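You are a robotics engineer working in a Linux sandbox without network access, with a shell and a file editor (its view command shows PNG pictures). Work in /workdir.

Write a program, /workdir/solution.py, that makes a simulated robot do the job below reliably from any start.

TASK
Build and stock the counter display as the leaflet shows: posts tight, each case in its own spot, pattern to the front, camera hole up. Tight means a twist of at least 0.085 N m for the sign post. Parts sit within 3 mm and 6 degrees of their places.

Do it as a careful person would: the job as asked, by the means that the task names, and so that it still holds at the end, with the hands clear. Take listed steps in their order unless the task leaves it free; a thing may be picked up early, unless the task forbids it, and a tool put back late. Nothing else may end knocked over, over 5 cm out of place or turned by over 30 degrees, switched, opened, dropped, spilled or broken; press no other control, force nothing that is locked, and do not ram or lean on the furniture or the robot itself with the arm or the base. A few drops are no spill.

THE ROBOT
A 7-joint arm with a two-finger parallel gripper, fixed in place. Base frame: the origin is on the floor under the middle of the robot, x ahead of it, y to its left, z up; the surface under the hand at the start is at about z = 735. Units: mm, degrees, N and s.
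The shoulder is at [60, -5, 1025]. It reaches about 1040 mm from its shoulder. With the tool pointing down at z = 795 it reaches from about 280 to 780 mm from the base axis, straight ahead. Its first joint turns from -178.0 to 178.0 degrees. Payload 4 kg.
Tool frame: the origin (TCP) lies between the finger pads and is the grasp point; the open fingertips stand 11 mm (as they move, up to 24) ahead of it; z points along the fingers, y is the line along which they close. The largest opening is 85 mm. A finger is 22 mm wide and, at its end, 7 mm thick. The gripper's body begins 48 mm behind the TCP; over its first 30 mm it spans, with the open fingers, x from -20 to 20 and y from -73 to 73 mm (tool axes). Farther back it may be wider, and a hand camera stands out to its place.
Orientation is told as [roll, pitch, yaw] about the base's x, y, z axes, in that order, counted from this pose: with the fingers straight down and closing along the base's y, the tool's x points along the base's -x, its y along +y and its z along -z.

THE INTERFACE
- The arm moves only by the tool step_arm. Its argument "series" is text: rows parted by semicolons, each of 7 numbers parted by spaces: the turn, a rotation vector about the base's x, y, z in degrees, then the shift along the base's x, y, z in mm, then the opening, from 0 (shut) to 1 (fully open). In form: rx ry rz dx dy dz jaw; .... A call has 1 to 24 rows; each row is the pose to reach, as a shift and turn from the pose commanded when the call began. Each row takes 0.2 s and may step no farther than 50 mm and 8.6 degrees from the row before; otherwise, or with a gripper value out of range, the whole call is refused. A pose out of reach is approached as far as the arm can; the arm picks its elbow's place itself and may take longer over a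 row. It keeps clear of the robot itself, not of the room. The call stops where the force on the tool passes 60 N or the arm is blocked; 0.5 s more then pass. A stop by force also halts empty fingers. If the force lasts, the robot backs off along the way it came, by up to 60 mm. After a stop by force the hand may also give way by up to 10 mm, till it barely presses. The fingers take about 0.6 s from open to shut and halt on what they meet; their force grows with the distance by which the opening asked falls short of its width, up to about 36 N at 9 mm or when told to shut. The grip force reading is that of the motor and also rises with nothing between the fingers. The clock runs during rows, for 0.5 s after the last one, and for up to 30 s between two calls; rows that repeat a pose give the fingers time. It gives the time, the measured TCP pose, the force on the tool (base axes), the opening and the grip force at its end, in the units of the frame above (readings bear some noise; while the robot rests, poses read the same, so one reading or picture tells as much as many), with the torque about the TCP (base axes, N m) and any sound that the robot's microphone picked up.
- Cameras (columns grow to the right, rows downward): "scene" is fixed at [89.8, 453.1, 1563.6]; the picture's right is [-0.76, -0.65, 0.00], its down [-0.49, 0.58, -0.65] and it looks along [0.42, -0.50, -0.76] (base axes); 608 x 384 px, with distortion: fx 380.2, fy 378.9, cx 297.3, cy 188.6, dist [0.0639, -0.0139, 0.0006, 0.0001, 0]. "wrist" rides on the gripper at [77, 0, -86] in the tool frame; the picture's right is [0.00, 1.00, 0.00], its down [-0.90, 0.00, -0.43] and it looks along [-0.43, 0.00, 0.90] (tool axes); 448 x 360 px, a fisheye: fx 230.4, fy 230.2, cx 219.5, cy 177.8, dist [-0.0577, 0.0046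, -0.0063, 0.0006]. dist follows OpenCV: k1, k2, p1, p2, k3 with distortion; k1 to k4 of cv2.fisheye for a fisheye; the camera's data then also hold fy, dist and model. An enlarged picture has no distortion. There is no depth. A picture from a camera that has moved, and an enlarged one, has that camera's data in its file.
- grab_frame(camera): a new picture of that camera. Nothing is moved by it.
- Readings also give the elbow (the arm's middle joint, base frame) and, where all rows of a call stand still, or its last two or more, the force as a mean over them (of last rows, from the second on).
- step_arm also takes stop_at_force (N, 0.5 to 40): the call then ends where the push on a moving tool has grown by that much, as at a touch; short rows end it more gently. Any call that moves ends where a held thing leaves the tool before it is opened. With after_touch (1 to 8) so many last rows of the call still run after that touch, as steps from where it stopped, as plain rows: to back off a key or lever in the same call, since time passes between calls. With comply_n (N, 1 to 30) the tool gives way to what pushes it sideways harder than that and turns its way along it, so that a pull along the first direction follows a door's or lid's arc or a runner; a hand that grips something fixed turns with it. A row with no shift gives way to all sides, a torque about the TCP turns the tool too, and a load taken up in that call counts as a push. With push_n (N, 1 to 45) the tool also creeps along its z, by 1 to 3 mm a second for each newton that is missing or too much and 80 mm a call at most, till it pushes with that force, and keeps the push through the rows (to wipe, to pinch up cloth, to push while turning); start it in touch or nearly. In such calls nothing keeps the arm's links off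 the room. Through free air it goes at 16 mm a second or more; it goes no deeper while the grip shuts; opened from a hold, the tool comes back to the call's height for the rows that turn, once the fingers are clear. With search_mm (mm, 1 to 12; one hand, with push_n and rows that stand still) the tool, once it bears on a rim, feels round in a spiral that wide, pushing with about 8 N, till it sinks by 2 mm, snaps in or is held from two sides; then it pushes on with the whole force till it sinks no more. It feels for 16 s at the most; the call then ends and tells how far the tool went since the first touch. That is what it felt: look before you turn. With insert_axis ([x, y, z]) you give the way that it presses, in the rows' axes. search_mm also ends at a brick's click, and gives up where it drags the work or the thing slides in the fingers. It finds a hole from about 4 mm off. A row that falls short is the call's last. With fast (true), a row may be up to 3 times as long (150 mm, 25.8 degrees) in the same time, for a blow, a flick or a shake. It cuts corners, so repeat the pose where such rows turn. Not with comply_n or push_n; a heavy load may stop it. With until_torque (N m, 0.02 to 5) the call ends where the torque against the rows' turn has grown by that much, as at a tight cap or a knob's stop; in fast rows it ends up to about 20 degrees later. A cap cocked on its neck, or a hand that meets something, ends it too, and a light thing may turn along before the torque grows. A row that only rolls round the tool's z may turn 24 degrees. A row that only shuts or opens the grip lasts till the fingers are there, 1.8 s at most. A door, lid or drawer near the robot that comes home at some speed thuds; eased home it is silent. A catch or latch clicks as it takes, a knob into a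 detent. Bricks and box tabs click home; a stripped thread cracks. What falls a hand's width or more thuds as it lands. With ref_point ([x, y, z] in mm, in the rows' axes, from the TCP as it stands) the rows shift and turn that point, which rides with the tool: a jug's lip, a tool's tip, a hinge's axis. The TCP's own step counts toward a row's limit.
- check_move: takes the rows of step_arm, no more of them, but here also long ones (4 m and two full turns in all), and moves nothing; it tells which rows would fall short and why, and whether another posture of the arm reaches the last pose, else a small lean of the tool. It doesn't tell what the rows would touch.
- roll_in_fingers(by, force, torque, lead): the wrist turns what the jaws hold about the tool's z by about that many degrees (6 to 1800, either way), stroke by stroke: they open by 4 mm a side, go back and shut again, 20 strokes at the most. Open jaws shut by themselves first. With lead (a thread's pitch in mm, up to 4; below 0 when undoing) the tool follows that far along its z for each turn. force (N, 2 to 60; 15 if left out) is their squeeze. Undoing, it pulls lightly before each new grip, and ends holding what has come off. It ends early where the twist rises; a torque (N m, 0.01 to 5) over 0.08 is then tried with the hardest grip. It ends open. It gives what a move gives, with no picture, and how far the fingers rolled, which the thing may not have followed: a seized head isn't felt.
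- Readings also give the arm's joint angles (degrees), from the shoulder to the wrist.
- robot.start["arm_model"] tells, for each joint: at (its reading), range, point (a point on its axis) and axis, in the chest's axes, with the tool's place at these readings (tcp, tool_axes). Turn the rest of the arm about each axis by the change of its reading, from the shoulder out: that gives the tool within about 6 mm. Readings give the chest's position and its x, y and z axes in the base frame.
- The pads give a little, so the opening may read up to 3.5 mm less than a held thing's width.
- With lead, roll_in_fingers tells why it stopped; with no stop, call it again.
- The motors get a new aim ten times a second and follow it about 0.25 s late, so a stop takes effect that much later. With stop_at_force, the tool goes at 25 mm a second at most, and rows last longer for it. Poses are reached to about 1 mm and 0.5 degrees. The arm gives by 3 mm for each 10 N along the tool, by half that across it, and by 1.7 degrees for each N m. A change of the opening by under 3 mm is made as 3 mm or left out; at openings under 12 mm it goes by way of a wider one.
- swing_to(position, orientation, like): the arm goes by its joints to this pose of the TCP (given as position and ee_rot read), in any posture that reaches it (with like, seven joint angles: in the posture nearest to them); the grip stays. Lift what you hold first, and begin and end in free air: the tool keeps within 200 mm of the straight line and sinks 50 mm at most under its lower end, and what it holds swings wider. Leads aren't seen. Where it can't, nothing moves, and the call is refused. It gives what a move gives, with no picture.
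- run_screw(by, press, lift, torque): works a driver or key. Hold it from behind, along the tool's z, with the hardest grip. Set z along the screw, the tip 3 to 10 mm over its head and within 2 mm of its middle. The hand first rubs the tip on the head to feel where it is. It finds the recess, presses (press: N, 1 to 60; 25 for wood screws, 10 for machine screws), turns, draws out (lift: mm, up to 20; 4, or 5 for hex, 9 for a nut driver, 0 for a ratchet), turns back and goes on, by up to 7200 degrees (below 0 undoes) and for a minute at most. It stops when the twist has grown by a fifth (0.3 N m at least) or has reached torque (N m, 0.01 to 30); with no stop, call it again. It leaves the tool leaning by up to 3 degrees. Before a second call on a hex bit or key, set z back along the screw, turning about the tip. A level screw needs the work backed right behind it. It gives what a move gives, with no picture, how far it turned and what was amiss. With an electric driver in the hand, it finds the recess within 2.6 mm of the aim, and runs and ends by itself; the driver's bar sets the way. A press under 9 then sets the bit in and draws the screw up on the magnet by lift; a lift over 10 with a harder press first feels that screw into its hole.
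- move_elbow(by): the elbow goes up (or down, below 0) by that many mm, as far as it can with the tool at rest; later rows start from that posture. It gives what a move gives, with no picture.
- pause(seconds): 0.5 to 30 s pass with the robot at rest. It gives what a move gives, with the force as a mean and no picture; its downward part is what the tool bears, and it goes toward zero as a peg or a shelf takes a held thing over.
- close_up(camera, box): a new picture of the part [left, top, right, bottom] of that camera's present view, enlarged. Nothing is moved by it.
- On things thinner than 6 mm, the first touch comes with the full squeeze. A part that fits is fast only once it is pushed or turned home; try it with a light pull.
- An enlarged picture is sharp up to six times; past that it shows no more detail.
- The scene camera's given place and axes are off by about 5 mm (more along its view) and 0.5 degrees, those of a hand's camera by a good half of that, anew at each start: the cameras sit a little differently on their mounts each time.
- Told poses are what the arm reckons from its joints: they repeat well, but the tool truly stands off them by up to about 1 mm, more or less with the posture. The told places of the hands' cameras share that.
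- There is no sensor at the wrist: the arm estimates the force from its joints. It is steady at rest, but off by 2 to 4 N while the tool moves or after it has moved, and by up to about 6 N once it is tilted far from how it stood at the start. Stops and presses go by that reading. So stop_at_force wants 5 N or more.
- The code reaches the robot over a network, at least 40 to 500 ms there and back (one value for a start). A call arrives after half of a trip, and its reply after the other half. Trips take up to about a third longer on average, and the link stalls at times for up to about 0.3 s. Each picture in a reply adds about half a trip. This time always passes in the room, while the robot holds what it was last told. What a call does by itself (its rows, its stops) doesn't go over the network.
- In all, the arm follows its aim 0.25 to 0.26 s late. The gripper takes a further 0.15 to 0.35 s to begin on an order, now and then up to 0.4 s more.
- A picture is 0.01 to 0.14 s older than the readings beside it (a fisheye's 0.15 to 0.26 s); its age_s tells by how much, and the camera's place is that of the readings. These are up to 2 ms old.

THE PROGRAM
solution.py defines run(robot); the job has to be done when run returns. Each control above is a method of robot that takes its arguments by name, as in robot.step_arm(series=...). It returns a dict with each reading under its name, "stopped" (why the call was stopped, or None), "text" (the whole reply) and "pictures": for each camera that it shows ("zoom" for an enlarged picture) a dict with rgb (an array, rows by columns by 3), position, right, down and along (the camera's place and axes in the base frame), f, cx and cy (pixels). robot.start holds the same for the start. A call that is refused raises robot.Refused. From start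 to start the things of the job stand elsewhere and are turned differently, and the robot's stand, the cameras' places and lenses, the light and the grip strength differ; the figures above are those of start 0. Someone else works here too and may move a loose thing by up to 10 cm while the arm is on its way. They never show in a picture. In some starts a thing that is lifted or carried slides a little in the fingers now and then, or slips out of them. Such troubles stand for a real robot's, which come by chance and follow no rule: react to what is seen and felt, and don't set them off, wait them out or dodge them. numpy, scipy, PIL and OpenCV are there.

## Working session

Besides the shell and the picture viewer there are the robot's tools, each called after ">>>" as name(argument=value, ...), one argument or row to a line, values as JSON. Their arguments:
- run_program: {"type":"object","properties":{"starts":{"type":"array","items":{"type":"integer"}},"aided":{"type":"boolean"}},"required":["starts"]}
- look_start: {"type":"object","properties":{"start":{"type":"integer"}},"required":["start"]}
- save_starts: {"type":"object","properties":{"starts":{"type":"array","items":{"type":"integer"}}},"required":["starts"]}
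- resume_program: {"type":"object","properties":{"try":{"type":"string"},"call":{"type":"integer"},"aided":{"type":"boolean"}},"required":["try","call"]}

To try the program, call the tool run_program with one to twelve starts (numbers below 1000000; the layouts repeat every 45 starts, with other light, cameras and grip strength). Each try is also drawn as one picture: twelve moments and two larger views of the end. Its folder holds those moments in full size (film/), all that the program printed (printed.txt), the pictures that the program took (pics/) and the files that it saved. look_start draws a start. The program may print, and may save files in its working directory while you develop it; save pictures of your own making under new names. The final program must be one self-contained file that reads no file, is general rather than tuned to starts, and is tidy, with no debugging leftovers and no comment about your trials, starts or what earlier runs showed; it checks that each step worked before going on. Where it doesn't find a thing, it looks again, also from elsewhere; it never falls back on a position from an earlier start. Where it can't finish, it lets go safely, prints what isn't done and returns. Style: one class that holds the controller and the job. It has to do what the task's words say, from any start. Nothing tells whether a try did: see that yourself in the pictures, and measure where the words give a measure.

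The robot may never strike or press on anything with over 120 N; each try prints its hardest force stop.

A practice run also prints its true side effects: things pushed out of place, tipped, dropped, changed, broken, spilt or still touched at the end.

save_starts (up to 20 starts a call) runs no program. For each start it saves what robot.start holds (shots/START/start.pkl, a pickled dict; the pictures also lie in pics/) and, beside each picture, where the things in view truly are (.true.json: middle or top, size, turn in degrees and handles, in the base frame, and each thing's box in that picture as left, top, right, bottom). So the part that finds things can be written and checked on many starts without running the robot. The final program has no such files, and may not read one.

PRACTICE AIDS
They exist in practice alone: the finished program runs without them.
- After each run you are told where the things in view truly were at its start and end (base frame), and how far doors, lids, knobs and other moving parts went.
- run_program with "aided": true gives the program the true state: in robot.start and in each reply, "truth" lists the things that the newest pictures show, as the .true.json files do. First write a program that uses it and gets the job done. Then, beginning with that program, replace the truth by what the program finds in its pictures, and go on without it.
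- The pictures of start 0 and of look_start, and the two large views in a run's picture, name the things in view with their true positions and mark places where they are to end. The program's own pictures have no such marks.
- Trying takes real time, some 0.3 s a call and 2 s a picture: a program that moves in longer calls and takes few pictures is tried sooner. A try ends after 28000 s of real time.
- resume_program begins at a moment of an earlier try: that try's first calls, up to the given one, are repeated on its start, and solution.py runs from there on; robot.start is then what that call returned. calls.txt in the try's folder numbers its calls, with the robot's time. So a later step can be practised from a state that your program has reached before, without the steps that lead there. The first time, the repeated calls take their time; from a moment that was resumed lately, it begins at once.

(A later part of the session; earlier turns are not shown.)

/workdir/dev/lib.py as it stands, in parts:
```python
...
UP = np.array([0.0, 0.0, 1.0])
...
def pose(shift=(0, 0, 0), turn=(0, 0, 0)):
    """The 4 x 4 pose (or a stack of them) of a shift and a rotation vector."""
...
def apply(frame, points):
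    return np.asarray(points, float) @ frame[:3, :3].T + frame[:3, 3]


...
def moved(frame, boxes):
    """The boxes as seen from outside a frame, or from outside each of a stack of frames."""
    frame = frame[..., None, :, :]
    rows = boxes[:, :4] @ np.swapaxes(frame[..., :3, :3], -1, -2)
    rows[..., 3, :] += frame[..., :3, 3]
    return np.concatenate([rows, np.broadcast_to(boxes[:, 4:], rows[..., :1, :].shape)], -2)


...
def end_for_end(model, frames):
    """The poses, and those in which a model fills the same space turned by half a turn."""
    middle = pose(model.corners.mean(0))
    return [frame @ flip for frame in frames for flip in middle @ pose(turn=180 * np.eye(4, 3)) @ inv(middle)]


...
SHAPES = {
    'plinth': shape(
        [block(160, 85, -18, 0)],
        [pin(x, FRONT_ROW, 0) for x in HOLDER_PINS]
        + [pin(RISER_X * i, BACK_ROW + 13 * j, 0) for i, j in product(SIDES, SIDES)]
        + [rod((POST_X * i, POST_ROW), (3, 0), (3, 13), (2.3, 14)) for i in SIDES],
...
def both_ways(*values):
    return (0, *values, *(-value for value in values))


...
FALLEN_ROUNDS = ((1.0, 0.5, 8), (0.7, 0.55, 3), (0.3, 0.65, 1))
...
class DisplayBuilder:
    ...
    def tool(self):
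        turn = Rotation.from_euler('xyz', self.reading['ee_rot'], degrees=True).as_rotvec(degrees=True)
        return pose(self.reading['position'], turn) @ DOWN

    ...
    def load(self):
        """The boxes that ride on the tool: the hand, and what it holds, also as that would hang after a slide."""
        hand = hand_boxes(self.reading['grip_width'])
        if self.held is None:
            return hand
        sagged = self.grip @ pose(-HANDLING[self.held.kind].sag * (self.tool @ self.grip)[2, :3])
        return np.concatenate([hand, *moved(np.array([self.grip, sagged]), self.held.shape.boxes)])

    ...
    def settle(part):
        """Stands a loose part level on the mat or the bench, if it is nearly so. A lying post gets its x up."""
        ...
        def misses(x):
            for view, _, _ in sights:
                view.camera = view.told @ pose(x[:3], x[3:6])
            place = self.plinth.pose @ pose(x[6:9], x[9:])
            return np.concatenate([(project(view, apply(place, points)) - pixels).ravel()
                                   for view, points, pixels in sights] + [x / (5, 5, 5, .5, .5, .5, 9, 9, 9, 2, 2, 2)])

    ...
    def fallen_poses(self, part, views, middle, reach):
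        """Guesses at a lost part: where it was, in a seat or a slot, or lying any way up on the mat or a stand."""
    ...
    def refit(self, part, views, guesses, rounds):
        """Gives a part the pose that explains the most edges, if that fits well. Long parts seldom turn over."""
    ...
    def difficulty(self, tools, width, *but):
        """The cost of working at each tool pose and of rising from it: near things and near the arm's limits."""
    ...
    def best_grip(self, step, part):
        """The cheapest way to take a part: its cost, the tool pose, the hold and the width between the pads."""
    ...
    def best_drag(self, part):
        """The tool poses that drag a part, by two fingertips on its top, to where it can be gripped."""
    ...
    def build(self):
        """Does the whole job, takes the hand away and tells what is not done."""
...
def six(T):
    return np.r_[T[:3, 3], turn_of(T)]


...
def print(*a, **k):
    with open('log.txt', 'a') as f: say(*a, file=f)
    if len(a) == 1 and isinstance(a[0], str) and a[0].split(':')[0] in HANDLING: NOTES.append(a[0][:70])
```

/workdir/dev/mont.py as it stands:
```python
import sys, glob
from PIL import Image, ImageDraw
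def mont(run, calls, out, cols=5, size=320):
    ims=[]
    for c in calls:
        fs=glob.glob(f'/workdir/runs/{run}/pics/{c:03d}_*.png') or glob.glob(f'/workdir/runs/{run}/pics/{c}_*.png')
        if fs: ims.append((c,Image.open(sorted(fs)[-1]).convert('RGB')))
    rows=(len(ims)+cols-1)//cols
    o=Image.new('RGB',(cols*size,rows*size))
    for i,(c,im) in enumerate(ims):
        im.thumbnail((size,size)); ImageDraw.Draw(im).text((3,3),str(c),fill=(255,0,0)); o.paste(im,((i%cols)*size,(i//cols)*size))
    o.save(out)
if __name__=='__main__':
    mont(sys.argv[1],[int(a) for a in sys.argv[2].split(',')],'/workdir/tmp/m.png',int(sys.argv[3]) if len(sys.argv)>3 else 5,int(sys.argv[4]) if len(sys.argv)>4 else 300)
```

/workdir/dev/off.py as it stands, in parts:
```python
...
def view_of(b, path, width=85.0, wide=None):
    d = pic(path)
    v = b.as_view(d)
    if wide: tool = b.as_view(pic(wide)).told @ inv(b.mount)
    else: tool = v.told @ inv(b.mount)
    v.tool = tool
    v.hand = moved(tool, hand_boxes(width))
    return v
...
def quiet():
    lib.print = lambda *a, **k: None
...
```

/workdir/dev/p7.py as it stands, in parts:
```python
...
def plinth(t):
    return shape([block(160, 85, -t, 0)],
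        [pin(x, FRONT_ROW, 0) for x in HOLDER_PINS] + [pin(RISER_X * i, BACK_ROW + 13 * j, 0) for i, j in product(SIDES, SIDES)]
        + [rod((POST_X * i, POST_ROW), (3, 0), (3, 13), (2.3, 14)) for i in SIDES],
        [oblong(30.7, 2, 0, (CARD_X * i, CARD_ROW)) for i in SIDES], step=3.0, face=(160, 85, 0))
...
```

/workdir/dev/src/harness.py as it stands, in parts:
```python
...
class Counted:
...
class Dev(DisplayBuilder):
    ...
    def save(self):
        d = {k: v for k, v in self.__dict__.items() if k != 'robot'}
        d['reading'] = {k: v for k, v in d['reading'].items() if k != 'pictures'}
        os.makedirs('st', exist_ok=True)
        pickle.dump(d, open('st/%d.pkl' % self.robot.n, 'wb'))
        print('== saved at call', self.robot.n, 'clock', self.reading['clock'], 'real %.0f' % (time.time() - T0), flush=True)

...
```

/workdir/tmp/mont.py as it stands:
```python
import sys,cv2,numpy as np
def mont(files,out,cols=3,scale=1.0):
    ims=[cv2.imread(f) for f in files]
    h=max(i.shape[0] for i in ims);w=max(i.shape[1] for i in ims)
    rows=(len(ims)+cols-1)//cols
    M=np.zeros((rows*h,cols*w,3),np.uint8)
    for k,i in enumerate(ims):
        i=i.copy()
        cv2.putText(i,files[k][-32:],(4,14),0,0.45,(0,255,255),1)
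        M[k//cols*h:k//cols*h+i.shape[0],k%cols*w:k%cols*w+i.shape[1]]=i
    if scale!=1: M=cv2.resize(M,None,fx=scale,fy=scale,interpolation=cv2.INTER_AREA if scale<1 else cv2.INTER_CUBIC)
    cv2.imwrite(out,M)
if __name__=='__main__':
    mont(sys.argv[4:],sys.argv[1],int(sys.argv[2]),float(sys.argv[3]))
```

>>> run_program(
  starts=[129,130,131,132,133,134,135,136,137,138,139,162],
)

```text
start 129: the program ran to its end; ended at 1775 s after 831 calls; force stops 0; side effects: none; picture: runs/070_start129/film.png
truly, at the start (base frame, mm): display plinth middle [475.0, -95.0, 756.0], turned -90.0 degrees; white riser middle [355.0, -294.0, 774.0], turned -18.0 degrees; white riser middle [272.0, -295.0, 774.0], turned 97.0 degrees; display shelf middle [320.0, -95.0, 749.0], turned -90.0 degrees; header sign middle [485.0, -450.0, 782.0], turned 0.0 degrees; yellow price card middle [410.0, -335.0, 770.0], turned -90.0 degrees; red offer card middle [460.0, -335.0, 770.0], turned -90.0 degrees; purple case holder middle [299.0, 156.0, 754.0], turned 66.0 degrees; teal wave phone case middle [453.0, 280.0, 822.0], turned -90.0 degrees; purple case holder middle [355.0, 145.0, 754.0], turned -90.0 degrees; orange dotted phone case middle [303.0, 280.0, 822.0], turned -90.0 degrees; purple case holder middle [405.0, 145.0, 754.0], turned -90.0 degrees; yellow star phone case middle [503.0, 280.0, 822.0], turned -90.0 degrees; purple case holder middle [455.0, 145.0, 754.0], turned -90.0 degrees; white heart phone case middle [353.0, 280.0, 822.0], turned -90.0 degrees; purple case holder middle [630.0, 118.0, 752.0], turned 4.0 degrees
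truly, at the end (base frame, mm): display plinth middle [476.0, -94.0, 756.0], turned -90.0 degrees; white riser middle [504.0, 56.0, 792.0], turned 90.0 degrees; display shelf middle [505.0, -94.0, 827.0], turned 90.0 degrees; header sign middle [548.0, -94.0, 1019.0], turned -90.0 degrees; yellow price card middle [409.0, -20.0, 772.0], turned -90.0 degrees; red offer card middle [409.0, -170.0, 772.0], turned -90.0 degrees; purple case holder middle [505.0, 6.0, 842.0], turned -90.0 degrees; teal wave phone case middle [505.0, 6.0, 912.0], turned -90.0 degrees; purple case holder middle [446.0, 6.0, 772.0], turned -89.0 degrees; orange dotted phone case middle [505.0, -93.0, 912.0], turned -89.0 degrees; purple case holder middle [506.0, -194.0, 842.0], turned -90.0 degrees; yellow star phone case middle [506.0, -194.0, 912.0], turned -90.0 degrees; purple case holder middle [505.0, -94.0, 842.0], turned -89.0 degrees; white heart phone case middle [446.0, 6.0, 842.0], turned -89.0 degrees; purple case holder middle [447.0, -95.0, 772.0], turned 90.0 degrees; blue flower phone case middle [446.0, -94.0, 842.0], turned -90.0 degrees
holder: the part was not seen from close by
The display is built and stocked.

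start 130: the program ran to its end; ended at 1758 s after 844 calls; force stops 0; side effects: none; picture: runs/070_start130/film.png
truly, at the start (base frame, mm): display plinth middle [425.0, -95.0, 756.0], turned -90.0 degrees; white riser middle [276.0, -328.0, 774.0], turned -143.0 degrees; white riser middle [280.0, -417.0, 774.0], turned -122.0 degrees; display shelf middle [270.0, -95.0, 749.0], turned -90.0 degrees; header sign middle [435.0, -450.0, 782.0], turned 0.0 degrees; yellow price card middle [360.0, -335.0, 770.0], turned -90.0 degrees; red offer card middle [410.0, -335.0, 770.0], turned -90.0 degrees; purple case holder middle [255.0, 145.0, 754.0], turned -90.0 degrees; teal wave phone case middle [403.0, 280.0, 822.0], turned -90.0 degrees; purple case holder middle [305.0, 145.0, 754.0], turned -90.0 degrees; orange dotted phone case middle [253.0, 280.0, 822.0], turned -90.0 degrees; purple case holder middle [355.0, 145.0, 754.0], turned -90.0 degrees; yellow star phone case middle [453.0, 280.0, 822.0], turned -90.0 degrees; purple case holder middle [405.0, 145.0, 754.0], turned -90.0 degrees; white heart phone case middle [303.0, 280.0, 822.0], turned -90.0 degrees; purple case holder middle [507.0, 124.0, 754.0], turned 6.0 degrees
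truly, at the end (base frame, mm): display plinth middle [426.0, -95.0, 756.0], turned -90.0 degrees; white riser middle [453.0, 55.0, 792.0], turned 91.0 degrees; display shelf middle [455.0, -95.0, 827.0], turned 91.0 degrees; header sign middle [498.0, -95.0, 1019.0], turned -90.0 degrees; yellow price card middle [358.0, -21.0, 772.0], turned -90.0 degrees; red offer card middle [358.0, -171.0, 772.0], turned -90.0 degrees; purple case holder middle [397.0, -195.0, 772.0], turned 90.0 degrees; teal wave phone case middle [454.0, 6.0, 912.0], turned -89.0 degrees; purple case holder middle [397.0, -95.0, 772.0], turned -90.0 degrees; orange dotted phone case middle [454.0, -95.0, 912.0], turned -89.0 degrees; purple case holder middle [396.0, 5.0, 772.0], turned -89.0 degrees; yellow star phone case middle [456.0, -195.0, 912.0], turned -89.0 degrees; purple case holder middle [456.0, -195.0, 842.0], turned -89.0 degrees; white heart phone case middle [396.0, 4.0, 842.0], turned -89.0 degrees; purple case holder middle [455.0, -95.0, 842.0], turned 91.0 degrees; blue flower phone case middle [396.0, -95.0, 842.0], turned -90.0 degrees
The display is built and stocked.

start 131: the program ran to its end; ended at 2128 s after 975 calls; force stops 0; side effects: none; picture: runs/070_start131/film.png
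truly, at the start (base frame, mm): display plinth middle [425.0, -95.0, 756.0], turned -90.0 degrees; white riser middle [224.0, -275.0, 774.0], turned 4.0 degrees; white riser middle [243.0, -405.0, 774.0], turned -125.0 degrees; display shelf middle [270.0, -95.0, 749.0], turned -90.0 degrees; header sign middle [435.0, -450.0, 782.0], turned 0.0 degrees; yellow price card middle [360.0, -335.0, 770.0], turned -90.0 degrees; red offer card middle [410.0, -335.0, 770.0], turned -90.0 degrees; purple case holder middle [255.0, 145.0, 754.0], turned -90.0 degrees; teal wave phone case middle [403.0, 280.0, 822.0], turned -90.0 degrees; purple case holder middle [305.0, 145.0, 754.0], turned -90.0 degrees; orange dotted phone case middle [253.0, 280.0, 822.0], turned -90.0 degrees; purple case holder middle [355.0, 145.0, 754.0], turned -90.0 degrees; yellow star phone case middle [453.0, 280.0, 822.0], turned -90.0 degrees; purple case holder middle [429.0, 139.0, 754.0], turned 175.0 degrees; white heart phone case middle [303.0, 280.0, 822.0], turned -90.0 degrees; purple case holder middle [589.0, 73.0, 751.0], turned 7.0 degrees
truly, at the end (base frame, mm): display plinth middle [426.0, -94.0, 756.0], turned -90.0 degrees; white riser middle [454.0, 56.0, 792.0], turned 90.0 degrees; white riser middle [455.0, -244.0, 792.0], turned 90.0 degrees; display shelf middle [454.0, -94.0, 827.0], turned -90.0 degrees; header sign middle [434.0, -450.0, 782.0], turned 0.0 degrees; yellow price card middle [357.0, -19.0, 772.0], turned -90.0 degrees; red offer card middle [358.0, -169.0, 772.0], turned -90.0 degrees; purple case holder middle [396.0, -194.0, 772.0], turned 90.0 degrees; teal wave phone case middle [453.0, 6.0, 912.0], turned -90.0 degrees; purple case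 holder middle [397.0, -94.0, 772.0], turned -90.0 degrees; orange dotted phone case middle [454.0, -94.0, 912.0], turned -90.0 degrees; purple case holder middle [396.0, 6.0, 772.0], turned -90.0 degrees; yellow star phone case middle [455.0, -195.0, 912.0], turned -90.0 degrees; purple case holder middle [455.0, -195.0, 842.0], turned -90.0 degrees; white heart phone case middle [396.0, 6.0, 842.0], turned -90.0 degrees; purple case holder middle [454.0, -94.0, 842.0], turned -90.0 degrees
post: the part slipped out
post: the fingers met something
post: the fingers met something
post: the fingers met something
post: the fingers met something
post: the fingers met something
post: the fingers met something
card: the part slipped out
Not done: step 2 (post), step 12 (sign)

start 132: the program ran to its end; ended at 1749 s after 791 calls; force stops 0; side effects: none; picture: runs/070_start132/film.png
truly, at the start (base frame, mm): display plinth middle [425.0, -45.0, 756.0], turned -90.0 degrees; white riser middle [238.0, -268.0, 774.0], turned -10.0 degrees; white riser middle [263.0, -386.0, 774.0], turned 10.0 degrees; display shelf middle [284.0, -42.0, 749.0], turned -86.0 degrees; header sign middle [435.0, -400.0, 782.0], turned 0.0 degrees; yellow price card middle [360.0, -285.0, 770.0], turned -90.0 degrees; red offer card middle [410.0, -285.0, 770.0], turned -90.0 degrees; purple case holder middle [241.0, 189.0, 754.0], turned -103.0 degrees; teal wave phone case middle [403.0, 330.0, 822.0], turned -90.0 degrees; purple case holder middle [305.0, 195.0, 754.0], turned -90.0 degrees; orange dotted phone case middle [253.0, 330.0, 822.0], turned -90.0 degrees; purple case holder middle [355.0, 195.0, 754.0], turned -90.0 degrees; yellow star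 phone case middle [453.0, 330.0, 822.0], turned -90.0 degrees; purple case holder middle [483.0, 228.0, 754.0], turned 164.0 degrees; white heart phone case middle [303.0, 330.0, 822.0], turned -90.0 degrees; purple case holder middle [612.0, 158.0, 748.0], turned -87.0 degrees
truly, at the end (base frame, mm): display plinth middle [426.0, -45.0, 756.0], turned -90.0 degrees; white riser middle [453.0, 106.0, 792.0], turned 90.0 degrees; display shelf middle [454.0, -44.0, 827.0], turned 90.0 degrees; header sign middle [497.0, -44.0, 1019.0], turned -90.0 degrees; yellow price card middle [357.0, 30.0, 772.0], turned -89.0 degrees; red offer card middle [358.0, -121.0, 772.0], turned -90.0 degrees; purple case holder middle [395.0, 55.0, 772.0], turned 91.0 degrees; teal wave phone case middle [454.0, 56.0, 912.0], turned -89.0 degrees; purple case holder middle [397.0, -145.0, 772.0], turned -90.0 degrees; orange dotted phone case middle [454.0, -45.0, 912.0], turned -90.0 degrees; purple case holder middle [396.0, -46.0, 772.0], turned -90.0 degrees; yellow star phone case middle [455.0, -144.0, 912.0], turned -90.0 degrees; purple case holder middle [455.0, -145.0, 842.0], turned 90.0 degrees; white heart phone case middle [395.0, 54.0, 842.0], turned -89.0 degrees; purple case holder middle [453.0, 56.0, 842.0], turned 91.0 degrees; blue flower phone case middle [396.0, -45.0, 842.0], turned -90.0 degrees
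The display is built and stocked.

start 133: the program ran to its end; ended at 2885 s after 1094 calls; force stops 0; side effects: none; picture: runs/070_start133/film.png
truly, at the start (base frame, mm): display plinth middle [481.0, 14.0, 756.0], turned -89.0 degrees; white riser middle [322.0, -336.0, 774.0], turned 109.0 degrees; white riser middle [339.0, -221.0, 774.0], turned -78.0 degrees; display shelf middle [326.0, 12.0, 749.0], turned -89.0 degrees; header sign middle [495.0, -341.0, 782.0], turned 1.0 degrees; yellow price card middle [419.0, -227.0, 770.0], turned -89.0 degrees; red offer card middle [469.0, -227.0, 770.0], turned -89.0 degrees; purple case holder middle [309.0, 252.0, 754.0], turned -89.0 degrees; teal wave phone case middle [456.0, 388.0, 822.0], turned -89.0 degrees; purple case holder middle [359.0, 252.0, 754.0], turned -89.0 degrees; orange dotted phone case middle [306.0, 387.0, 822.0], turned -89.0 degrees; purple case holder middle [409.0, 253.0, 754.0], turned -89.0 degrees; yellow star phone case middle [506.0, 389.0, 822.0], turned -89.0 degrees; purple case holder middle [459.0, 243.0, 754.0], turned -86.0 degrees; white heart phone case middle [356.0, 387.0, 822.0], turned -89.0 degrees; purple case holder middle [535.0, 248.0, 754.0], turned -115.0 degrees
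truly, at the end (base frame, mm): display plinth middle [484.0, 14.0, 756.0], turned -89.0 degrees; white riser middle [508.0, 165.0, 792.0], turned 91.0 degrees; display shelf middle [511.0, 15.0, 827.0], turned 91.0 degrees; header sign middle [554.0, 15.0, 1019.0], turned -89.0 degrees; yellow price card middle [413.0, 88.0, 772.0], turned -89.0 degrees; red offer card middle [417.0, -63.0, 772.0], turned -89.0 degrees; purple case holder middle [452.0, 114.0, 772.0], turned -89.0 degrees; teal wave phone case middle [509.0, 115.0, 912.0], turned -88.0 degrees; purple case holder middle [456.0, -86.0, 772.0], turned -89.0 degrees; orange dotted phone case middle [510.0, 15.0, 912.0], turned -89.0 degrees; purple case holder middle [454.0, 14.0, 772.0], turned -89.0 degrees; yellow star phone case middle [513.0, -85.0, 912.0], turned -89.0 degrees; purple case holder middle [513.0, -86.0, 842.0], turned -89.0 degrees; white heart phone case middle [452.0, 114.0, 842.0], turned -89.0 degrees; purple case holder middle [511.0, 15.0, 842.0], turned 91.0 degrees; blue flower phone case middle [453.0, 14.0, 842.0], turned -89.0 degrees
riser: the part slipped out
holder: the part slipped out
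holder: the part could not be taken
The display is built and stocked.

start 134: the program ran to its end; ended at 1828 s after 835 calls; force stops 0; side effects: none; picture: runs/070_start134/film.png
truly, at the start (base frame, mm): display plinth middle [435.0, -24.0, 756.0], turned -90.0 degrees; white riser middle [232.0, -337.0, 774.0], turned -94.0 degrees; white riser middle [302.0, -251.0, 774.0], turned -136.0 degrees; display shelf middle [280.0, -23.0, 749.0], turned -90.0 degrees; header sign middle [444.0, -379.0, 782.0], turned 0.0 degrees; yellow price card middle [369.0, -264.0, 770.0], turned -90.0 degrees; red offer card middle [419.0, -264.0, 770.0], turned -90.0 degrees; purple case holder middle [266.0, 217.0, 754.0], turned -90.0 degrees; teal wave phone case middle [415.0, 351.0, 822.0], turned -90.0 degrees; purple case holder middle [316.0, 217.0, 754.0], turned -90.0 degrees; orange dotted phone case middle [265.0, 352.0, 822.0], turned -90.0 degrees; purple case holder middle [366.0, 217.0, 754.0], turned -90.0 degrees; yellow star phone case middle [465.0, 351.0, 822.0], turned -90.0 degrees; purple case holder middle [416.0, 216.0, 754.0], turned -90.0 degrees; white heart phone case middle [315.0, 352.0, 822.0], turned -90.0 degrees; purple case holder middle [670.0, 99.0, 748.0], turned 159.0 degrees
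truly, at the end (base frame, mm): display plinth middle [452.0, -26.0, 756.0], turned -87.0 degrees; white riser middle [489.0, -174.0, 792.0], turned 93.0 degrees; display shelf middle [480.0, -25.0, 827.0], turned 94.0 degrees; header sign middle [523.0, -22.0, 1019.0], turned -87.0 degrees; yellow price card middle [379.0, 45.0, 772.0], turned -87.0 degrees; red offer card middle [388.0, -105.0, 772.0], turned -87.0 degrees; purple case holder middle [416.0, 72.0, 772.0], turned -87.0 degrees; teal wave phone case middle [473.0, 75.0, 912.0], turned -86.0 degrees; purple case holder middle [486.0, -125.0, 842.0], turned -87.0 degrees; orange dotted phone case middle [479.0, -25.0, 912.0], turned -86.0 degrees; purple case holder middle [428.0, -128.0, 772.0], turned -87.0 degrees; yellow star phone case middle [485.0, -124.0, 912.0], turned -87.0 degrees; purple case holder middle [422.0, -28.0, 772.0], turned -86.0 degrees; white heart phone case middle [416.0, 71.0, 842.0], turned -87.0 degrees; purple case holder middle [480.0, -24.0, 842.0], turned 94.0 degrees; blue flower phone case middle [422.0, -28.0, 842.0], turned -86.0 degrees
post: the plinth was not seen
The display is built and stocked.

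start 135: the program ran to its end; ended at 2132 s after 986 calls; force stops 0; side effects: none; picture: runs/070_start135/film.png
truly, at the start (base frame, mm): display plinth middle [475.0, -95.0, 756.0], turned -90.0 degrees; white riser middle [285.0, -403.0, 774.0], turned -168.0 degrees; white riser middle [270.0, -295.0, 774.0], turned -40.0 degrees; display shelf middle [320.0, -95.0, 749.0], turned -90.0 degrees; header sign middle [485.0, -450.0, 782.0], turned 0.0 degrees; yellow price card middle [410.0, -335.0, 770.0], turned -90.0 degrees; red offer card middle [460.0, -335.0, 770.0], turned -90.0 degrees; purple case holder middle [305.0, 145.0, 754.0], turned -90.0 degrees; teal wave phone case middle [453.0, 280.0, 822.0], turned -90.0 degrees; purple case holder middle [355.0, 145.0, 754.0], turned -90.0 degrees; orange dotted phone case middle [303.0, 280.0, 822.0], turned -90.0 degrees; purple case holder middle [405.0, 145.0, 754.0], turned -90.0 degrees; yellow star phone case middle [503.0, 280.0, 822.0], turned -90.0 degrees; purple case holder middle [466.0, 127.0, 754.0], turned 95.0 degrees; white heart phone case middle [353.0, 280.0, 822.0], turned -90.0 degrees; purple case holder middle [707.0, -73.0, 748.0], turned 80.0 degrees
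truly, at the end (base frame, mm): display plinth middle [476.0, -95.0, 756.0], turned -90.0 degrees; white riser middle [505.0, -244.0, 792.0], turned 91.0 degrees; white riser middle [503.0, 56.0, 792.0], turned 90.0 degrees; display shelf middle [505.0, -94.0, 827.0], turned 90.0 degrees; header sign middle [547.0, -95.0, 1019.0], turned -90.0 degrees; yellow price card middle [407.0, -20.0, 772.0], turned -90.0 degrees; red offer card middle [408.0, -170.0, 772.0], turned -90.0 degrees; purple case holder middle [447.0, -195.0, 772.0], turned 90.0 degrees; teal wave phone case middle [503.0, 6.0, 912.0], turned -90.0 degrees; purple case holder middle [446.0, -95.0, 772.0], turned -90.0 degrees; orange dotted phone case middle [504.0, -95.0, 912.0], turned -90.0 degrees; purple case holder middle [446.0, 5.0, 772.0], turned -89.0 degrees; yellow star phone case middle [506.0, -194.0, 912.0], turned -90.0 degrees; purple case holder middle [503.0, 6.0, 842.0], turned -90.0 degrees; white heart phone case middle [446.0, 5.0, 842.0], turned -89.0 degrees; purple case holder middle [504.0, -94.0, 842.0], turned -90.0 degrees
riser: the part slipped out
The display is built and stocked.

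start 136: the program ran to its end; ended at 1961 s after 853 calls; force stops 0; side effects: none; picture: runs/070_start136/film.png
truly, at the start (base frame, mm): display plinth middle [371.0, 379.0, 756.0], turned -45.0 degrees; white riser middle [510.0, 52.0, 774.0], turned -52.0 degrees; white riser middle [397.0, 69.0, 774.0], turned 0.0 degrees; display shelf middle [260.0, 270.0, 749.0], turned -45.0 degrees; header sign middle [627.0, 133.0, 782.0], turned 45.0 degrees; yellow price card middle [493.0, 162.0, 770.0], turned -45.0 degrees; red offer card middle [529.0, 197.0, 770.0], turned -45.0 degrees; purple case holder middle [90.0, 425.0, 754.0], turned 125.0 degrees; teal wave phone case middle [92.0, 630.0, 822.0], turned -45.0 degrees; purple case holder middle [117.0, 465.0, 754.0], turned -45.0 degrees; orange dotted phone case middle [-15.0, 525.0, 822.0], turned -45.0 degrees; purple case holder middle [153.0, 501.0, 754.0], turned -45.0 degrees; yellow star phone case middle [128.0, 665.0, 822.0], turned -45.0 degrees; purple case holder middle [188.0, 536.0, 754.0], turned -45.0 degrees; white heart phone case middle [21.0, 560.0, 822.0], turned -45.0 degrees; purple case holder middle [224.0, 571.0, 754.0], turned -45.0 degrees
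truly, at the end (base frame, mm): display plinth middle [371.0, 379.0, 756.0], turned -45.0 degrees; white riser middle [285.0, 506.0, 792.0], turned 135.0 degrees; display shelf middle [390.0, 399.0, 827.0], turned 135.0 degrees; header sign middle [422.0, 429.0, 1019.0], turned -46.0 degrees; yellow price card middle [270.0, 384.0, 772.0], turned -46.0 degrees; red offer card middle [376.0, 277.0, 772.0], turned -45.0 degrees; purple case holder middle [349.0, 358.0, 772.0], turned 134.0 degrees; teal wave phone case middle [321.0, 471.0, 912.0], turned -46.0 degrees; purple case holder middle [420.0, 286.0, 772.0], turned 134.0 degrees; orange dotted phone case middle [391.0, 399.0, 912.0], turned -45.0 degrees; purple case holder middle [280.0, 429.0, 772.0], turned 135.0 degrees; yellow star phone case middle [461.0, 328.0, 912.0], turned -46.0 degrees; purple case holder middle [461.0, 328.0, 842.0], turned -46.0 degrees; white heart phone case middle [279.0, 429.0, 842.0], turned -45.0 degrees; purple case holder middle [390.0, 399.0, 842.0], turned 135.0 degrees; blue flower phone case middle [349.0, 358.0, 842.0], turned -46.0 degrees
riser: the part slipped out
The display is built and stocked.

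start 137: the program ran to its end; ended at 1839 s after 816 calls; force stops 0; side effects: none; picture: runs/070_start137/film.png
truly, at the start (base frame, mm): display plinth middle [438.0, 375.0, 756.0], turned -45.0 degrees; white riser middle [457.0, 125.0, 774.0], turned -25.0 degrees; white riser middle [547.0, 16.0, 774.0], turned -38.0 degrees; display shelf middle [329.0, 265.0, 749.0], turned -45.0 degrees; header sign middle [697.0, 131.0, 782.0], turned 45.0 degrees; yellow price card middle [562.0, 159.0, 770.0], turned -45.0 degrees; red offer card middle [598.0, 194.0, 770.0], turned -45.0 degrees; purple case holder middle [148.0, 424.0, 754.0], turned -45.0 degrees; teal wave phone case middle [158.0, 624.0, 822.0], turned -45.0 degrees; purple case holder middle [184.0, 460.0, 754.0], turned -45.0 degrees; orange dotted phone case middle [51.0, 518.0, 822.0], turned -45.0 degrees; purple case holder middle [219.0, 495.0, 754.0], turned -45.0 degrees; yellow star phone case middle [193.0, 660.0, 822.0], turned -45.0 degrees; purple case holder middle [255.0, 530.0, 754.0], turned -45.0 degrees; white heart phone case middle [87.0, 553.0, 822.0], turned -45.0 degrees; purple case holder middle [349.0, 652.0, 753.0], turned -99.0 degrees
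truly, at the end (base frame, mm): display plinth middle [439.0, 376.0, 756.0], turned -45.0 degrees; white riser middle [352.0, 501.0, 792.0], turned 135.0 degrees; white riser middle [566.0, 290.0, 792.0], turned -45.0 degrees; display shelf middle [459.0, 396.0, 827.0], turned 135.0 degrees; header sign middle [489.0, 426.0, 1019.0], turned -45.0 degrees; yellow price card middle [338.0, 380.0, 772.0], turned -44.0 degrees; red offer card middle [445.0, 274.0, 772.0], turned -45.0 degrees; purple case holder middle [531.0, 326.0, 842.0], turned -45.0 degrees; teal wave phone case middle [388.0, 466.0, 912.0], turned -45.0 degrees; purple case holder middle [460.0, 396.0, 842.0], turned 136.0 degrees; orange dotted phone case middle [460.0, 395.0, 912.0], turned -44.0 degrees; purple case holder middle [418.0, 354.0, 772.0], turned -44.0 degrees; yellow star phone case middle [530.0, 326.0, 912.0], turned -44.0 degrees; purple case holder middle [346.0, 425.0, 772.0], turned 136.0 degrees; white heart phone case middle [347.0, 424.0, 842.0], turned -44.0 degrees; purple case holder middle [388.0, 466.0, 842.0], turned 135.0 degrees
The display is built and stocked.

start 138: the program ran to its end; ended at 2132 s after 956 calls; force stops 0; side effects: none; picture: runs/070_start138/film.png
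truly, at the start (base frame, mm): display plinth middle [483.0, -170.0, 756.0], turned -90.0 degrees; white riser middle [320.0, -399.0, 774.0], turned -5.0 degrees; white riser middle [362.0, -522.0, 774.0], turned 4.0 degrees; display shelf middle [315.0, -177.0, 749.0], turned -89.0 degrees; header sign middle [491.0, -525.0, 782.0], turned 0.0 degrees; yellow price card middle [417.0, -410.0, 770.0], turned -90.0 degrees; red offer card middle [467.0, -410.0, 770.0], turned -90.0 degrees; purple case holder middle [314.0, 71.0, 754.0], turned -90.0 degrees; teal wave phone case middle [463.0, 205.0, 822.0], turned -90.0 degrees; purple case holder middle [364.0, 70.0, 754.0], turned -90.0 degrees; orange dotted phone case middle [313.0, 206.0, 822.0], turned -90.0 degrees; purple case holder middle [414.0, 70.0, 754.0], turned -90.0 degrees; yellow star phone case middle [513.0, 204.0, 822.0], turned -90.0 degrees; purple case holder middle [464.0, 70.0, 754.0], turned -90.0 degrees; white heart phone case middle [363.0, 205.0, 822.0], turned -90.0 degrees; purple case holder middle [687.0, -45.0, 748.0], turned -151.0 degrees
truly, at the end (base frame, mm): display plinth middle [486.0, -170.0, 756.0], turned -90.0 degrees; white riser middle [514.0, -20.0, 792.0], turned -90.0 degrees; white riser middle [514.0, -320.0, 792.0], turned -90.0 degrees; display shelf middle [514.0, -170.0, 827.0], turned 90.0 degrees; header sign middle [558.0, -171.0, 1019.0], turned -90.0 degrees; yellow price card middle [417.0, -96.0, 772.0], turned -90.0 degrees; red offer card middle [418.0, -246.0, 772.0], turned -90.0 degrees; purple case holder middle [457.0, -271.0, 772.0], turned -90.0 degrees; teal wave phone case middle [515.0, -70.0, 912.0], turned -90.0 degrees;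 purple case holder middle [456.0, -171.0, 772.0], turned -90.0 degrees; orange dotted phone case middle [513.0, -170.0, 912.0], turned -90.0 degrees; purple case holder middle [455.0, -71.0, 772.0], turned 90.0 degrees; yellow star phone case middle [514.0, -271.0, 912.0], turned -90.0 degrees; purple case holder middle [514.0, -270.0, 842.0], turned -90.0 degrees; white heart phone case middle [455.0, -71.0, 842.0], turned -90.0 degrees; purple case holder middle [514.0, -170.0, 842.0], turned 90.0 degrees
holder: the part slipped out
holder: the part was not seen from close by
The display is built and stocked.

start 139: the program ran to its end; ended at 2149 s after 879 calls; force stops 0; side effects: none; picture: runs/070_start139/film.png
truly, at the start (base frame, mm): display plinth middle [444.0, 317.0, 756.0], turned -33.0 degrees; white riser middle [566.0, -40.0, 774.0], turned 56.0 degrees; white riser middle [483.0, -26.0, 774.0], turned 63.0 degrees; display shelf middle [329.0, 194.0, 749.0], turned -45.0 degrees; header sign middle [697.0, 60.0, 782.0], turned 45.0 degrees; yellow price card middle [562.0, 88.0, 770.0], turned -45.0 degrees; red offer card middle [598.0, 124.0, 770.0], turned -45.0 degrees; purple case holder middle [148.0, 354.0, 754.0], turned -45.0 degrees; teal wave phone case middle [158.0, 553.0, 822.0], turned -45.0 degrees; purple case holder middle [184.0, 389.0, 754.0], turned -45.0 degrees; orange dotted phone case middle [51.0, 447.0, 822.0], turned -45.0 degrees; purple case holder middle [219.0, 424.0, 754.0], turned -45.0 degrees; yellow star phone case middle [193.0, 589.0, 822.0], turned -45.0 degrees; purple case holder middle [255.0, 460.0, 754.0], turned -45.0 degrees; white heart phone case middle [87.0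, 483.0, 822.0], turned -45.0 degrees; purple case holder middle [290.0, 495.0, 754.0], turned -45.0 degrees
truly, at the end (base frame, mm): display plinth middle [445.0, 318.0, 756.0], turned -33.0 degrees; white riser middle [586.0, 259.0, 792.0], turned -33.0 degrees; white riser middle [334.0, 423.0, 792.0], turned 147.0 degrees; display shelf middle [460.0, 341.0, 827.0], turned 147.0 degrees; header sign middle [484.0, 378.0, 1019.0], turned -33.0 degrees; yellow price card middle [345.0, 301.0, 772.0], turned -33.0 degrees; red offer card middle [471.0, 220.0, 772.0], turned -33.0 degrees; purple case holder middle [544.0, 286.0, 842.0], turned -34.0 degrees; teal wave phone case middle [377.0, 396.0, 912.0], turned -33.0 degrees; purple case holder middle [344.0, 347.0, 772.0], turned 147.0 degrees; orange dotted phone case middle [460.0, 341.0, 912.0], turned -33.0 degrees; purple case holder middle [428.0, 293.0, 772.0], turned -33.0 degrees; yellow star phone case middle [544.0, 286.0, 912.0], turned -34.0 degrees; purple case holder middle [512.0, 238.0, 772.0], turned -33.0 degrees; white heart phone case middle [344.0, 346.0, 842.0], turned -33.0 degrees; purple case holder middle [460.0, 341.0, 842.0], turned -33.0 degrees
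holder: the part slipped out
The display is built and stocked.

start 162: the program ran to its end; ended at 1845 s after 881 calls; force stops 0; side effects: none; picture: runs/070_start162/film.png
truly, at the start (base frame, mm): display plinth middle [509.0, 375.0, 756.0], turned -45.0 degrees; white riser middle [540.0, 83.0, 774.0], turned 77.0 degrees; white riser middle [623.0, 60.0, 774.0], turned 86.0 degrees; display shelf middle [400.0, 265.0, 749.0], turned -45.0 degrees; header sign middle [767.0, 131.0, 782.0], turned 45.0 degrees; yellow price card middle [633.0, 159.0, 770.0], turned -45.0 degrees; red offer card middle [668.0, 194.0, 770.0], turned -45.0 degrees; purple case holder middle [197.0, 412.0, 754.0], turned 167.0 degrees; teal wave phone case middle [228.0, 624.0, 822.0], turned -45.0 degrees; purple case holder middle [255.0, 460.0, 754.0], turned -45.0 degrees; orange dotted phone case middle [122.0, 518.0, 822.0], turned -45.0 degrees; purple case holder middle [290.0, 495.0, 754.0], turned -45.0 degrees; yellow star phone case middle [264.0, 660.0, 822.0], turned -45.0 degrees; purple case holder middle [325.0, 530.0, 754.0], turned -45.0 degrees; white heart phone case middle [158.0, 553.0, 822.0], turned -45.0 degrees; purple case holder middle [361.0, 566.0, 754.0], turned -45.0 degrees
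truly, at the end (base frame, mm): display plinth middle [511.0, 379.0, 756.0], turned -44.0 degrees; white riser middle [422.0, 502.0, 792.0], turned 137.0 degrees; white riser middle [640.0, 296.0, 792.0], turned 136.0 degrees; display shelf middle [531.0, 398.0, 827.0], turned 137.0 degrees; header sign middle [561.0, 430.0, 1019.0], turned -44.0 degrees; yellow price card middle [410.0, 381.0, 772.0], turned -44.0 degrees; red offer card middle [518.0, 278.0, 772.0], turned -44.0 degrees; purple case holder middle [458.0, 467.0, 842.0], turned -43.0 degrees; teal wave phone case middle [458.0, 467.0, 912.0], turned -43.0 degrees; purple case holder middle [604.0, 329.0, 842.0], turned -43.0 degrees; orange dotted phone case middle [531.0, 398.0, 912.0], turned -43.0 degrees; purple case holder middle [491.0, 357.0, 772.0], turned -44.0 degrees; yellow star phone case middle [603.0, 329.0, 912.0], turned -43.0 degrees; purple case holder middle [418.0, 425.0, 772.0], turned -43.0 degrees; white heart phone case middle [418.0, 426.0, 842.0], turned -43.0 degrees; purple case holder middle [563.0, 288.0, 772.0], turned 136.0 degrees
sign: the plinth was not seen
The display is built and stocked.
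```

```bash
cd /workdir; sed -n 56,200p runs/070_start131/calls.txt | awk '{printf "%s:%s ", $1,substr($4,1,2)}'; echo; python - <<'E'
import json,glob,os,numpy as np
L=[]
for f in sorted(glob.glob('/workdir/runs/070_start131/pics/*.json'), key=lambda f:int(os.path.basename(f).split('_')[0])):
    n=int(os.path.basename(f).split('_')[0])
    if 75<n<215 and 'scene' not in f:
        j=json.load(open(f)); print(os.path.basename(f)[:-5], np.round(j['position']).astype(int), end='; '); L.append(n)
os.system('python dev/mont.py 070_start131 %s 6 250' % ','.join(map(str,L[2:20])))
E
```

```text
56:st 57:st 58:st 59:st 60:st 61:st 62:st 63:st 64:st 65:ro 66:ro 67:st 68:st 69:st 70:gr 71:cl 72:st 73:mo 74:gr 75:cl 76:st 77:st 78:st 79:st 80:st 81:st 82:st 83:st 84:st 85:st 86:st 87:st 88:st 89:st 90:st 91:cl 92:st 93:st 94:cl 95:st 96:cl 97:cl 98:st 99:st 100:cl 101:cl 102:st 103:gr 104:cl 105:st 106:st 107:st 108:cl 109:st 110:gr 111:cl 112:st 113:st 114:st 115:st 116:st 117:st 118:st 119:st 120:st 121:st 122:st 123:st 124:st 125:cl 126:st 127:gr 128:cl 129:st 130:st 131:st 132:st 133:st 134:st 135:st 136:st 137:st 138:st 139:st 140:mo 141:st 142:cl 143:st 144:gr 145:cl 146:st 147:st 148:cl 149:st 150:gr 151:cl 152:st 153:st 154:st 155:cl 156:st 157:gr 158:cl 159:st 160:st 161:st 162:st 163:st 164:st 165:st 166:st 167:st 168:st 169:st 170:st 171:st 172:mo 173:cl 174:st 175:gr 176:cl 177:st 178:st 179:st 180:cl 181:st 182:st 183:gr 184:cl 185:st 186:st 187:st 188:st 189:st 190:st 191:st 192:st 193:st 194:st 195:st 196:st 197:st 198:cl 199:st 200:st 
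094_wrist [ 524  -82 1114]; 095_zoom [ 524  -82 1114]; 099_wrist [ 497 -448 1156]; 100_zoom [ 497 -448 1156]; 118_zoom [ 562 -323 1195]; 121_zoom [ 319 -324 1161]; 124_zoom [ 581 -461  984]; 125_zoom [ 581 -461  984]; 128_zoom [ 617 -337  971]; 129_zoom [ 617 -337  970]; 131_wrist [ 530    8 1188]; 132_zoom [ 530    8 1188]; 137_zoom [ 426 -496  888]; 139_wrist [ 479 -494  919]; 140_zoom [ 479 -494  919]; 156_zoom [ 424 -455  905]; 158_wrist [ 476 -445  935]; 159_zoom [ 476 -445  934]; 174_zoom [ 418 -308  865]; 176_wrist [ 469 -298  894]; 177_zoom [ 469 -298  894]; 181_zoom [ 452 -453  910]; 183_wrist [ 507 -450  931]; 184_zoom [ 507 -450  931]; 188_zoom [ 418 -308  865]; 191_wrist [ 472 -297  894]; 192_zoom [ 472 -297  894]; 208_zoom [ 426 -489  865]; 210_wrist [ 478 -493  894]; 211_zoom [ 478 -493  894]; 
```

View /workdir/tmp/m.png

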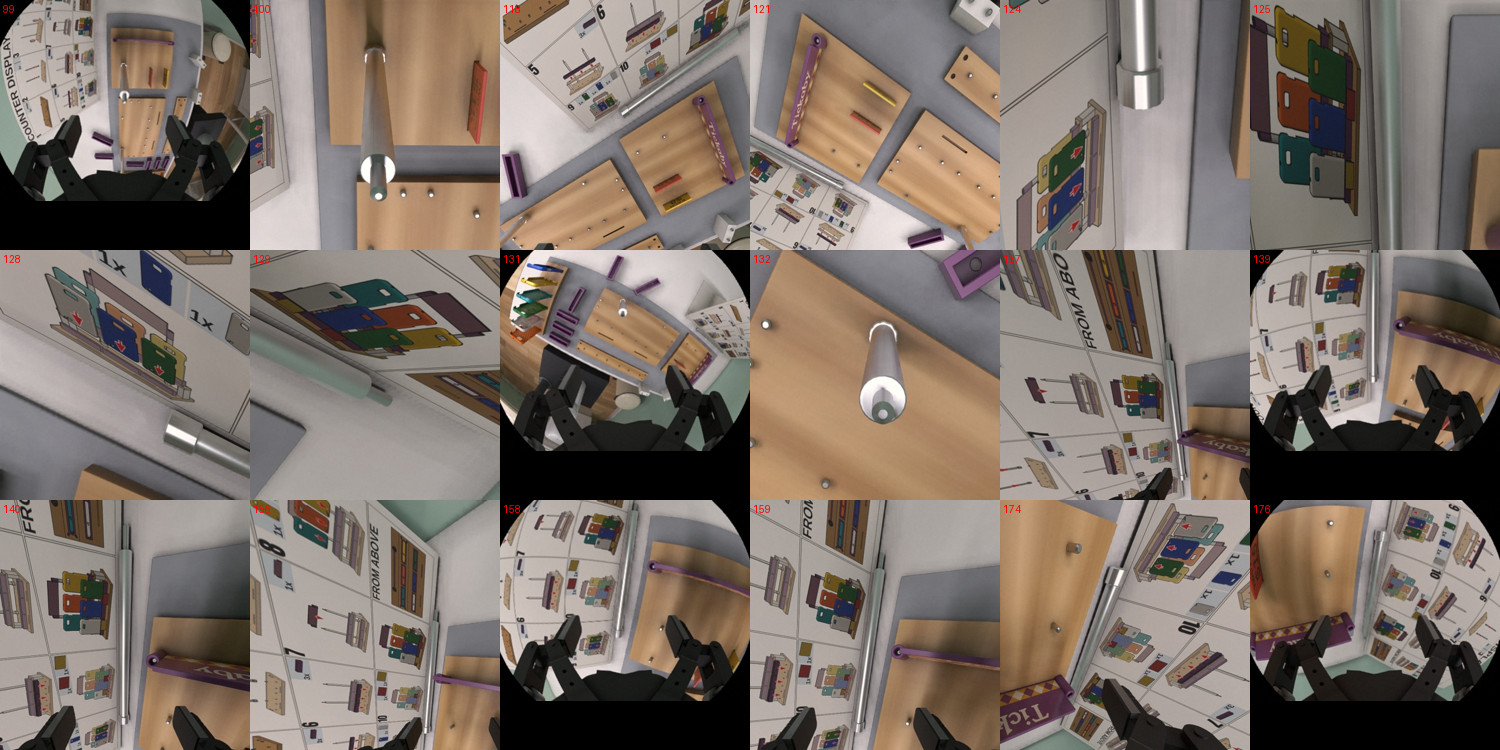

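```bash
cd /workdir/dev; cat > t78.py <<'E'
from off import *
import time
quiet()
f=sorted(glob.glob('/workdir/runs/069_start0/st/*.pkl'))
print(f[:3])
b=load(sorted(glob.glob('/workdir/runs/062_start90/st/*.pkl'), key=lambda f:int(os.path.basename(f)[:-4]))[1])
for p in b.parts: p.shape=SHAPES[p.kind]
print([s.done for s in b.steps[:3]], six(b.tray.pose), six(b.plinth.pose))
# shift the whole scene by -50 in x as in start 131
ch=pose((-50,0,0))
for p in b.parts: p.pose=ch@p.pose
b.keep_out[2:]=list(moved(ch,np.array(b.keep_out[2:])))
post=[p for p in b.parts if p.kind=='post' and p.carrier is b.tray][0]
b.mount_error=np.eye(4)
views=[view_of(b,f'/workdir/runs/070_start131/pics/{n}_zoom.png') for n in (124,125,128,129)]
post.carrier=None
g=[pose((565+dx,y0,741),(90,0,0)) for y0 in range(-380,-290,15) for dx in (-8,0,8)]
ok=b.refit(post,views,g,FALLEN_ROUNDS); b.settle(post)
print(ok, six(post.pose), 'in tray', apply(inv(b.tray.pose)@post.pose,[(0,0,0),(0,0,235)]).round(1))
b.misses=[]
for k in range(4):
    plan=b.best_grip(b.steps[1],post)
    print(round(plan.cost), plan.parks, six(inv(b.tray.pose)@plan.tool), b.difficulty(plan.tool[None],plan.width+4,post)); b.misses.append(plan.tool)
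t=time.time()
try:
    way=b.best_drag(post); print([six(inv(b.tray.pose)@w) for w in way])
except RuntimeError as e: print(e)
print(time.time()-t)
pickle.dump(post.pose,open('/workdir/tmp/post131.pkl','wb'))
E
python t78.py
```

```text
[]
[True, False, False] [ 485.17 -391.79  756.33   -0.     -0.    -89.88] [476.58 -96.95 757.93  -0.    -0.   -90.04]
False [ 495.13 -371.67  756.33   -0.     -0.    -89.88] in tray [[-20.  60.   0.]
 [-20.  60. 235.]]
1 False [ -20.     60.    223.49 -180.      0.     -0.  ] [0.]
1 False [ -20.     60.    223.49 -173.87   46.59    0.  ] [0.]
1 False [-20.    60.   223.49 173.87  46.59  -0.  ] [0.]
1 False [ -20.     60.    223.49 -155.88   90.      0.  ] [0.]
the part cannot be gripped where it lies
0.027614593505859375
```

```bash
cd /workdir/dev; python - <<'E'
s=open('t78.py').read()
s=s.replace("g=[pose((565+dx,y0,741),(90,0,0)) for y0 in range(-380,-290,15) for dx in (-8,0,8)]",
"""wide=[view_of(b,f'/workdir/runs/070_start131/pics/{n}_zoom.png') for n in (118,121)]
mid=np.array([520,-380,757.])
print(b.refit(post,wide,b.fallen_poses(post,wide,mid,190),FALLEN_ROUNDS), six(post.pose))
g=end_for_end(post.shape,[post.pose@pose(a*UP) for a in both_ways(14,28)])""")
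open('t78.py','w').write(s)
E
python t78.py
```

```text
[]
[True, False, False] [ 485.17 -391.79  756.33   -0.     -0.    -89.88] [476.58 -96.95 757.93  -0.    -0.   -90.04]
False [ 495.13 -371.67  756.33   -0.     -0.    -89.88]
False [ 495.13 -371.67  756.33   -0.     -0.    -89.88] in tray [[-20.  60.   0.]
 [-20.  60. 235.]]
1 False [ -20.     60.    223.49 -180.      0.     -0.  ] [0.]
1 False [ -20.     60.    223.49 -173.87   46.59    0.  ] [0.]
1 False [-20.    60.   223.49 173.87  46.59  -0.  ] [0.]
1 False [ -20.     60.    223.49 -155.88   90.      0.  ] [0.]
the part cannot be gripped where it lies
0.026180505752563477
```

```bash
cd /workdir/dev; cat src/main_all.py; sed -n 60,191p src/harness.py | grep -n "def " ; cat > src/main_x.py <<'E'


def run(robot):
    b = Dev(Counted(robot, 0)); b.draw = False
    for step in b.steps[2:]:
        step.tries = 0
    b.steps[1].tries = 3
    b.build()
    b.save()
E
./mk.sh main_x.py
```

```text
def run(robot):
    b = Dev(Counted(robot)); b.draw = False
    b.steps = b.steps[:LAST]
    try: b.build()
    except Exception as e:
        say('crashed at call', b.robot.n, repr(e)); print(traceback.format_exc())
    b.save()
    say('not done:', [k for k, s in enumerate(b.steps) if not s.done or s.part.lost], 'calls', b.robot.n)
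5:    def as_view(self, picture):
9:    def look_at_hand(self, step, earlier=()):
16:    def take(self, part, plan):
22:    def line_up(self, step):
27:    def inspect(self, step):
31:    def sink(self, goal, pace, force):
37:    def insert(self, goal, depth):
42:    def let_go(self):
49:    def send(self, shifts, turns, **options):
62:    def find_lost(self, part):
67:    def command(self, name, **arguments):
71:    def drive(self, way):
76:    def find_ends(self, post):
80:    def attempt(self, step, action, stake=1):
90:    def work(self):
100:    def save(self):
108:    def restore(cls, robot, path):
121:def note(b, text):
130:def print(*a, **k):
```

>>> run_program(
  starts=[131],
  aided=true,
)

```text
start 131: the program ran to its end; ended at 483 s after 112 calls; force stops 0; side effects: none; picture: runs/071_start131/film.png
truly, at the start (base frame, mm): display plinth middle [425.0, -95.0, 756.0], turned -90.0 degrees; white riser middle [224.0, -275.0, 774.0], turned 4.0 degrees; white riser middle [243.0, -405.0, 774.0], turned -125.0 degrees; display shelf middle [270.0, -95.0, 749.0], turned -90.0 degrees; header sign middle [435.0, -450.0, 782.0], turned 0.0 degrees; yellow price card middle [360.0, -335.0, 770.0], turned -90.0 degrees; red offer card middle [410.0, -335.0, 770.0], turned -90.0 degrees; purple case holder middle [255.0, 145.0, 754.0], turned -90.0 degrees; teal wave phone case middle [403.0, 280.0, 822.0], turned -90.0 degrees; purple case holder middle [305.0, 145.0, 754.0], turned -90.0 degrees; orange dotted phone case middle [253.0, 280.0, 822.0], turned -90.0 degrees; purple case holder middle [355.0, 145.0, 754.0], turned -90.0 degrees; yellow star phone case middle [453.0, 280.0, 822.0], turned -90.0 degrees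; purple case holder middle [429.0, 139.0, 754.0], turned 175.0 degrees; white heart phone case middle [303.0, 280.0, 822.0], turned -90.0 degrees; purple case holder middle [589.0, 73.0, 751.0], turned 7.0 degrees
truly, at the end (base frame, mm): display plinth middle [426.0, -95.0, 756.0], turned -90.0 degrees; white riser middle [224.0, -275.0, 774.0], turned 4.0 degrees; white riser middle [243.0, -405.0, 774.0], turned -125.0 degrees; display shelf middle [270.0, -95.0, 749.0], turned -90.0 degrees; header sign middle [435.0, -450.0, 782.0], turned 0.0 degrees; yellow price card middle [360.0, -335.0, 770.0], turned -90.0 degrees; red offer card middle [410.0, -335.0, 770.0], turned -90.0 degrees; purple case holder middle [255.0, 145.0, 754.0], turned -90.0 degrees; teal wave phone case middle [403.0, 280.0, 822.0], turned -90.0 degrees; purple case holder middle [305.0, 145.0, 754.0], turned -90.0 degrees; orange dotted phone case middle [253.0, 280.0, 822.0], turned -90.0 degrees; purple case holder middle [355.0, 145.0, 754.0], turned -90.0 degrees; yellow star phone case middle [453.0, 280.0, 822.0], turned -90.0 degrees; purple case holder middle [429.0, 139.0, 754.0], turned 175.0 degrees; white heart phone case middle [303.0, 280.0, 822.0], turned -90.0 degrees; purple case holder middle [589.0, 73.0, 751.0], turned 7.0 degrees
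```

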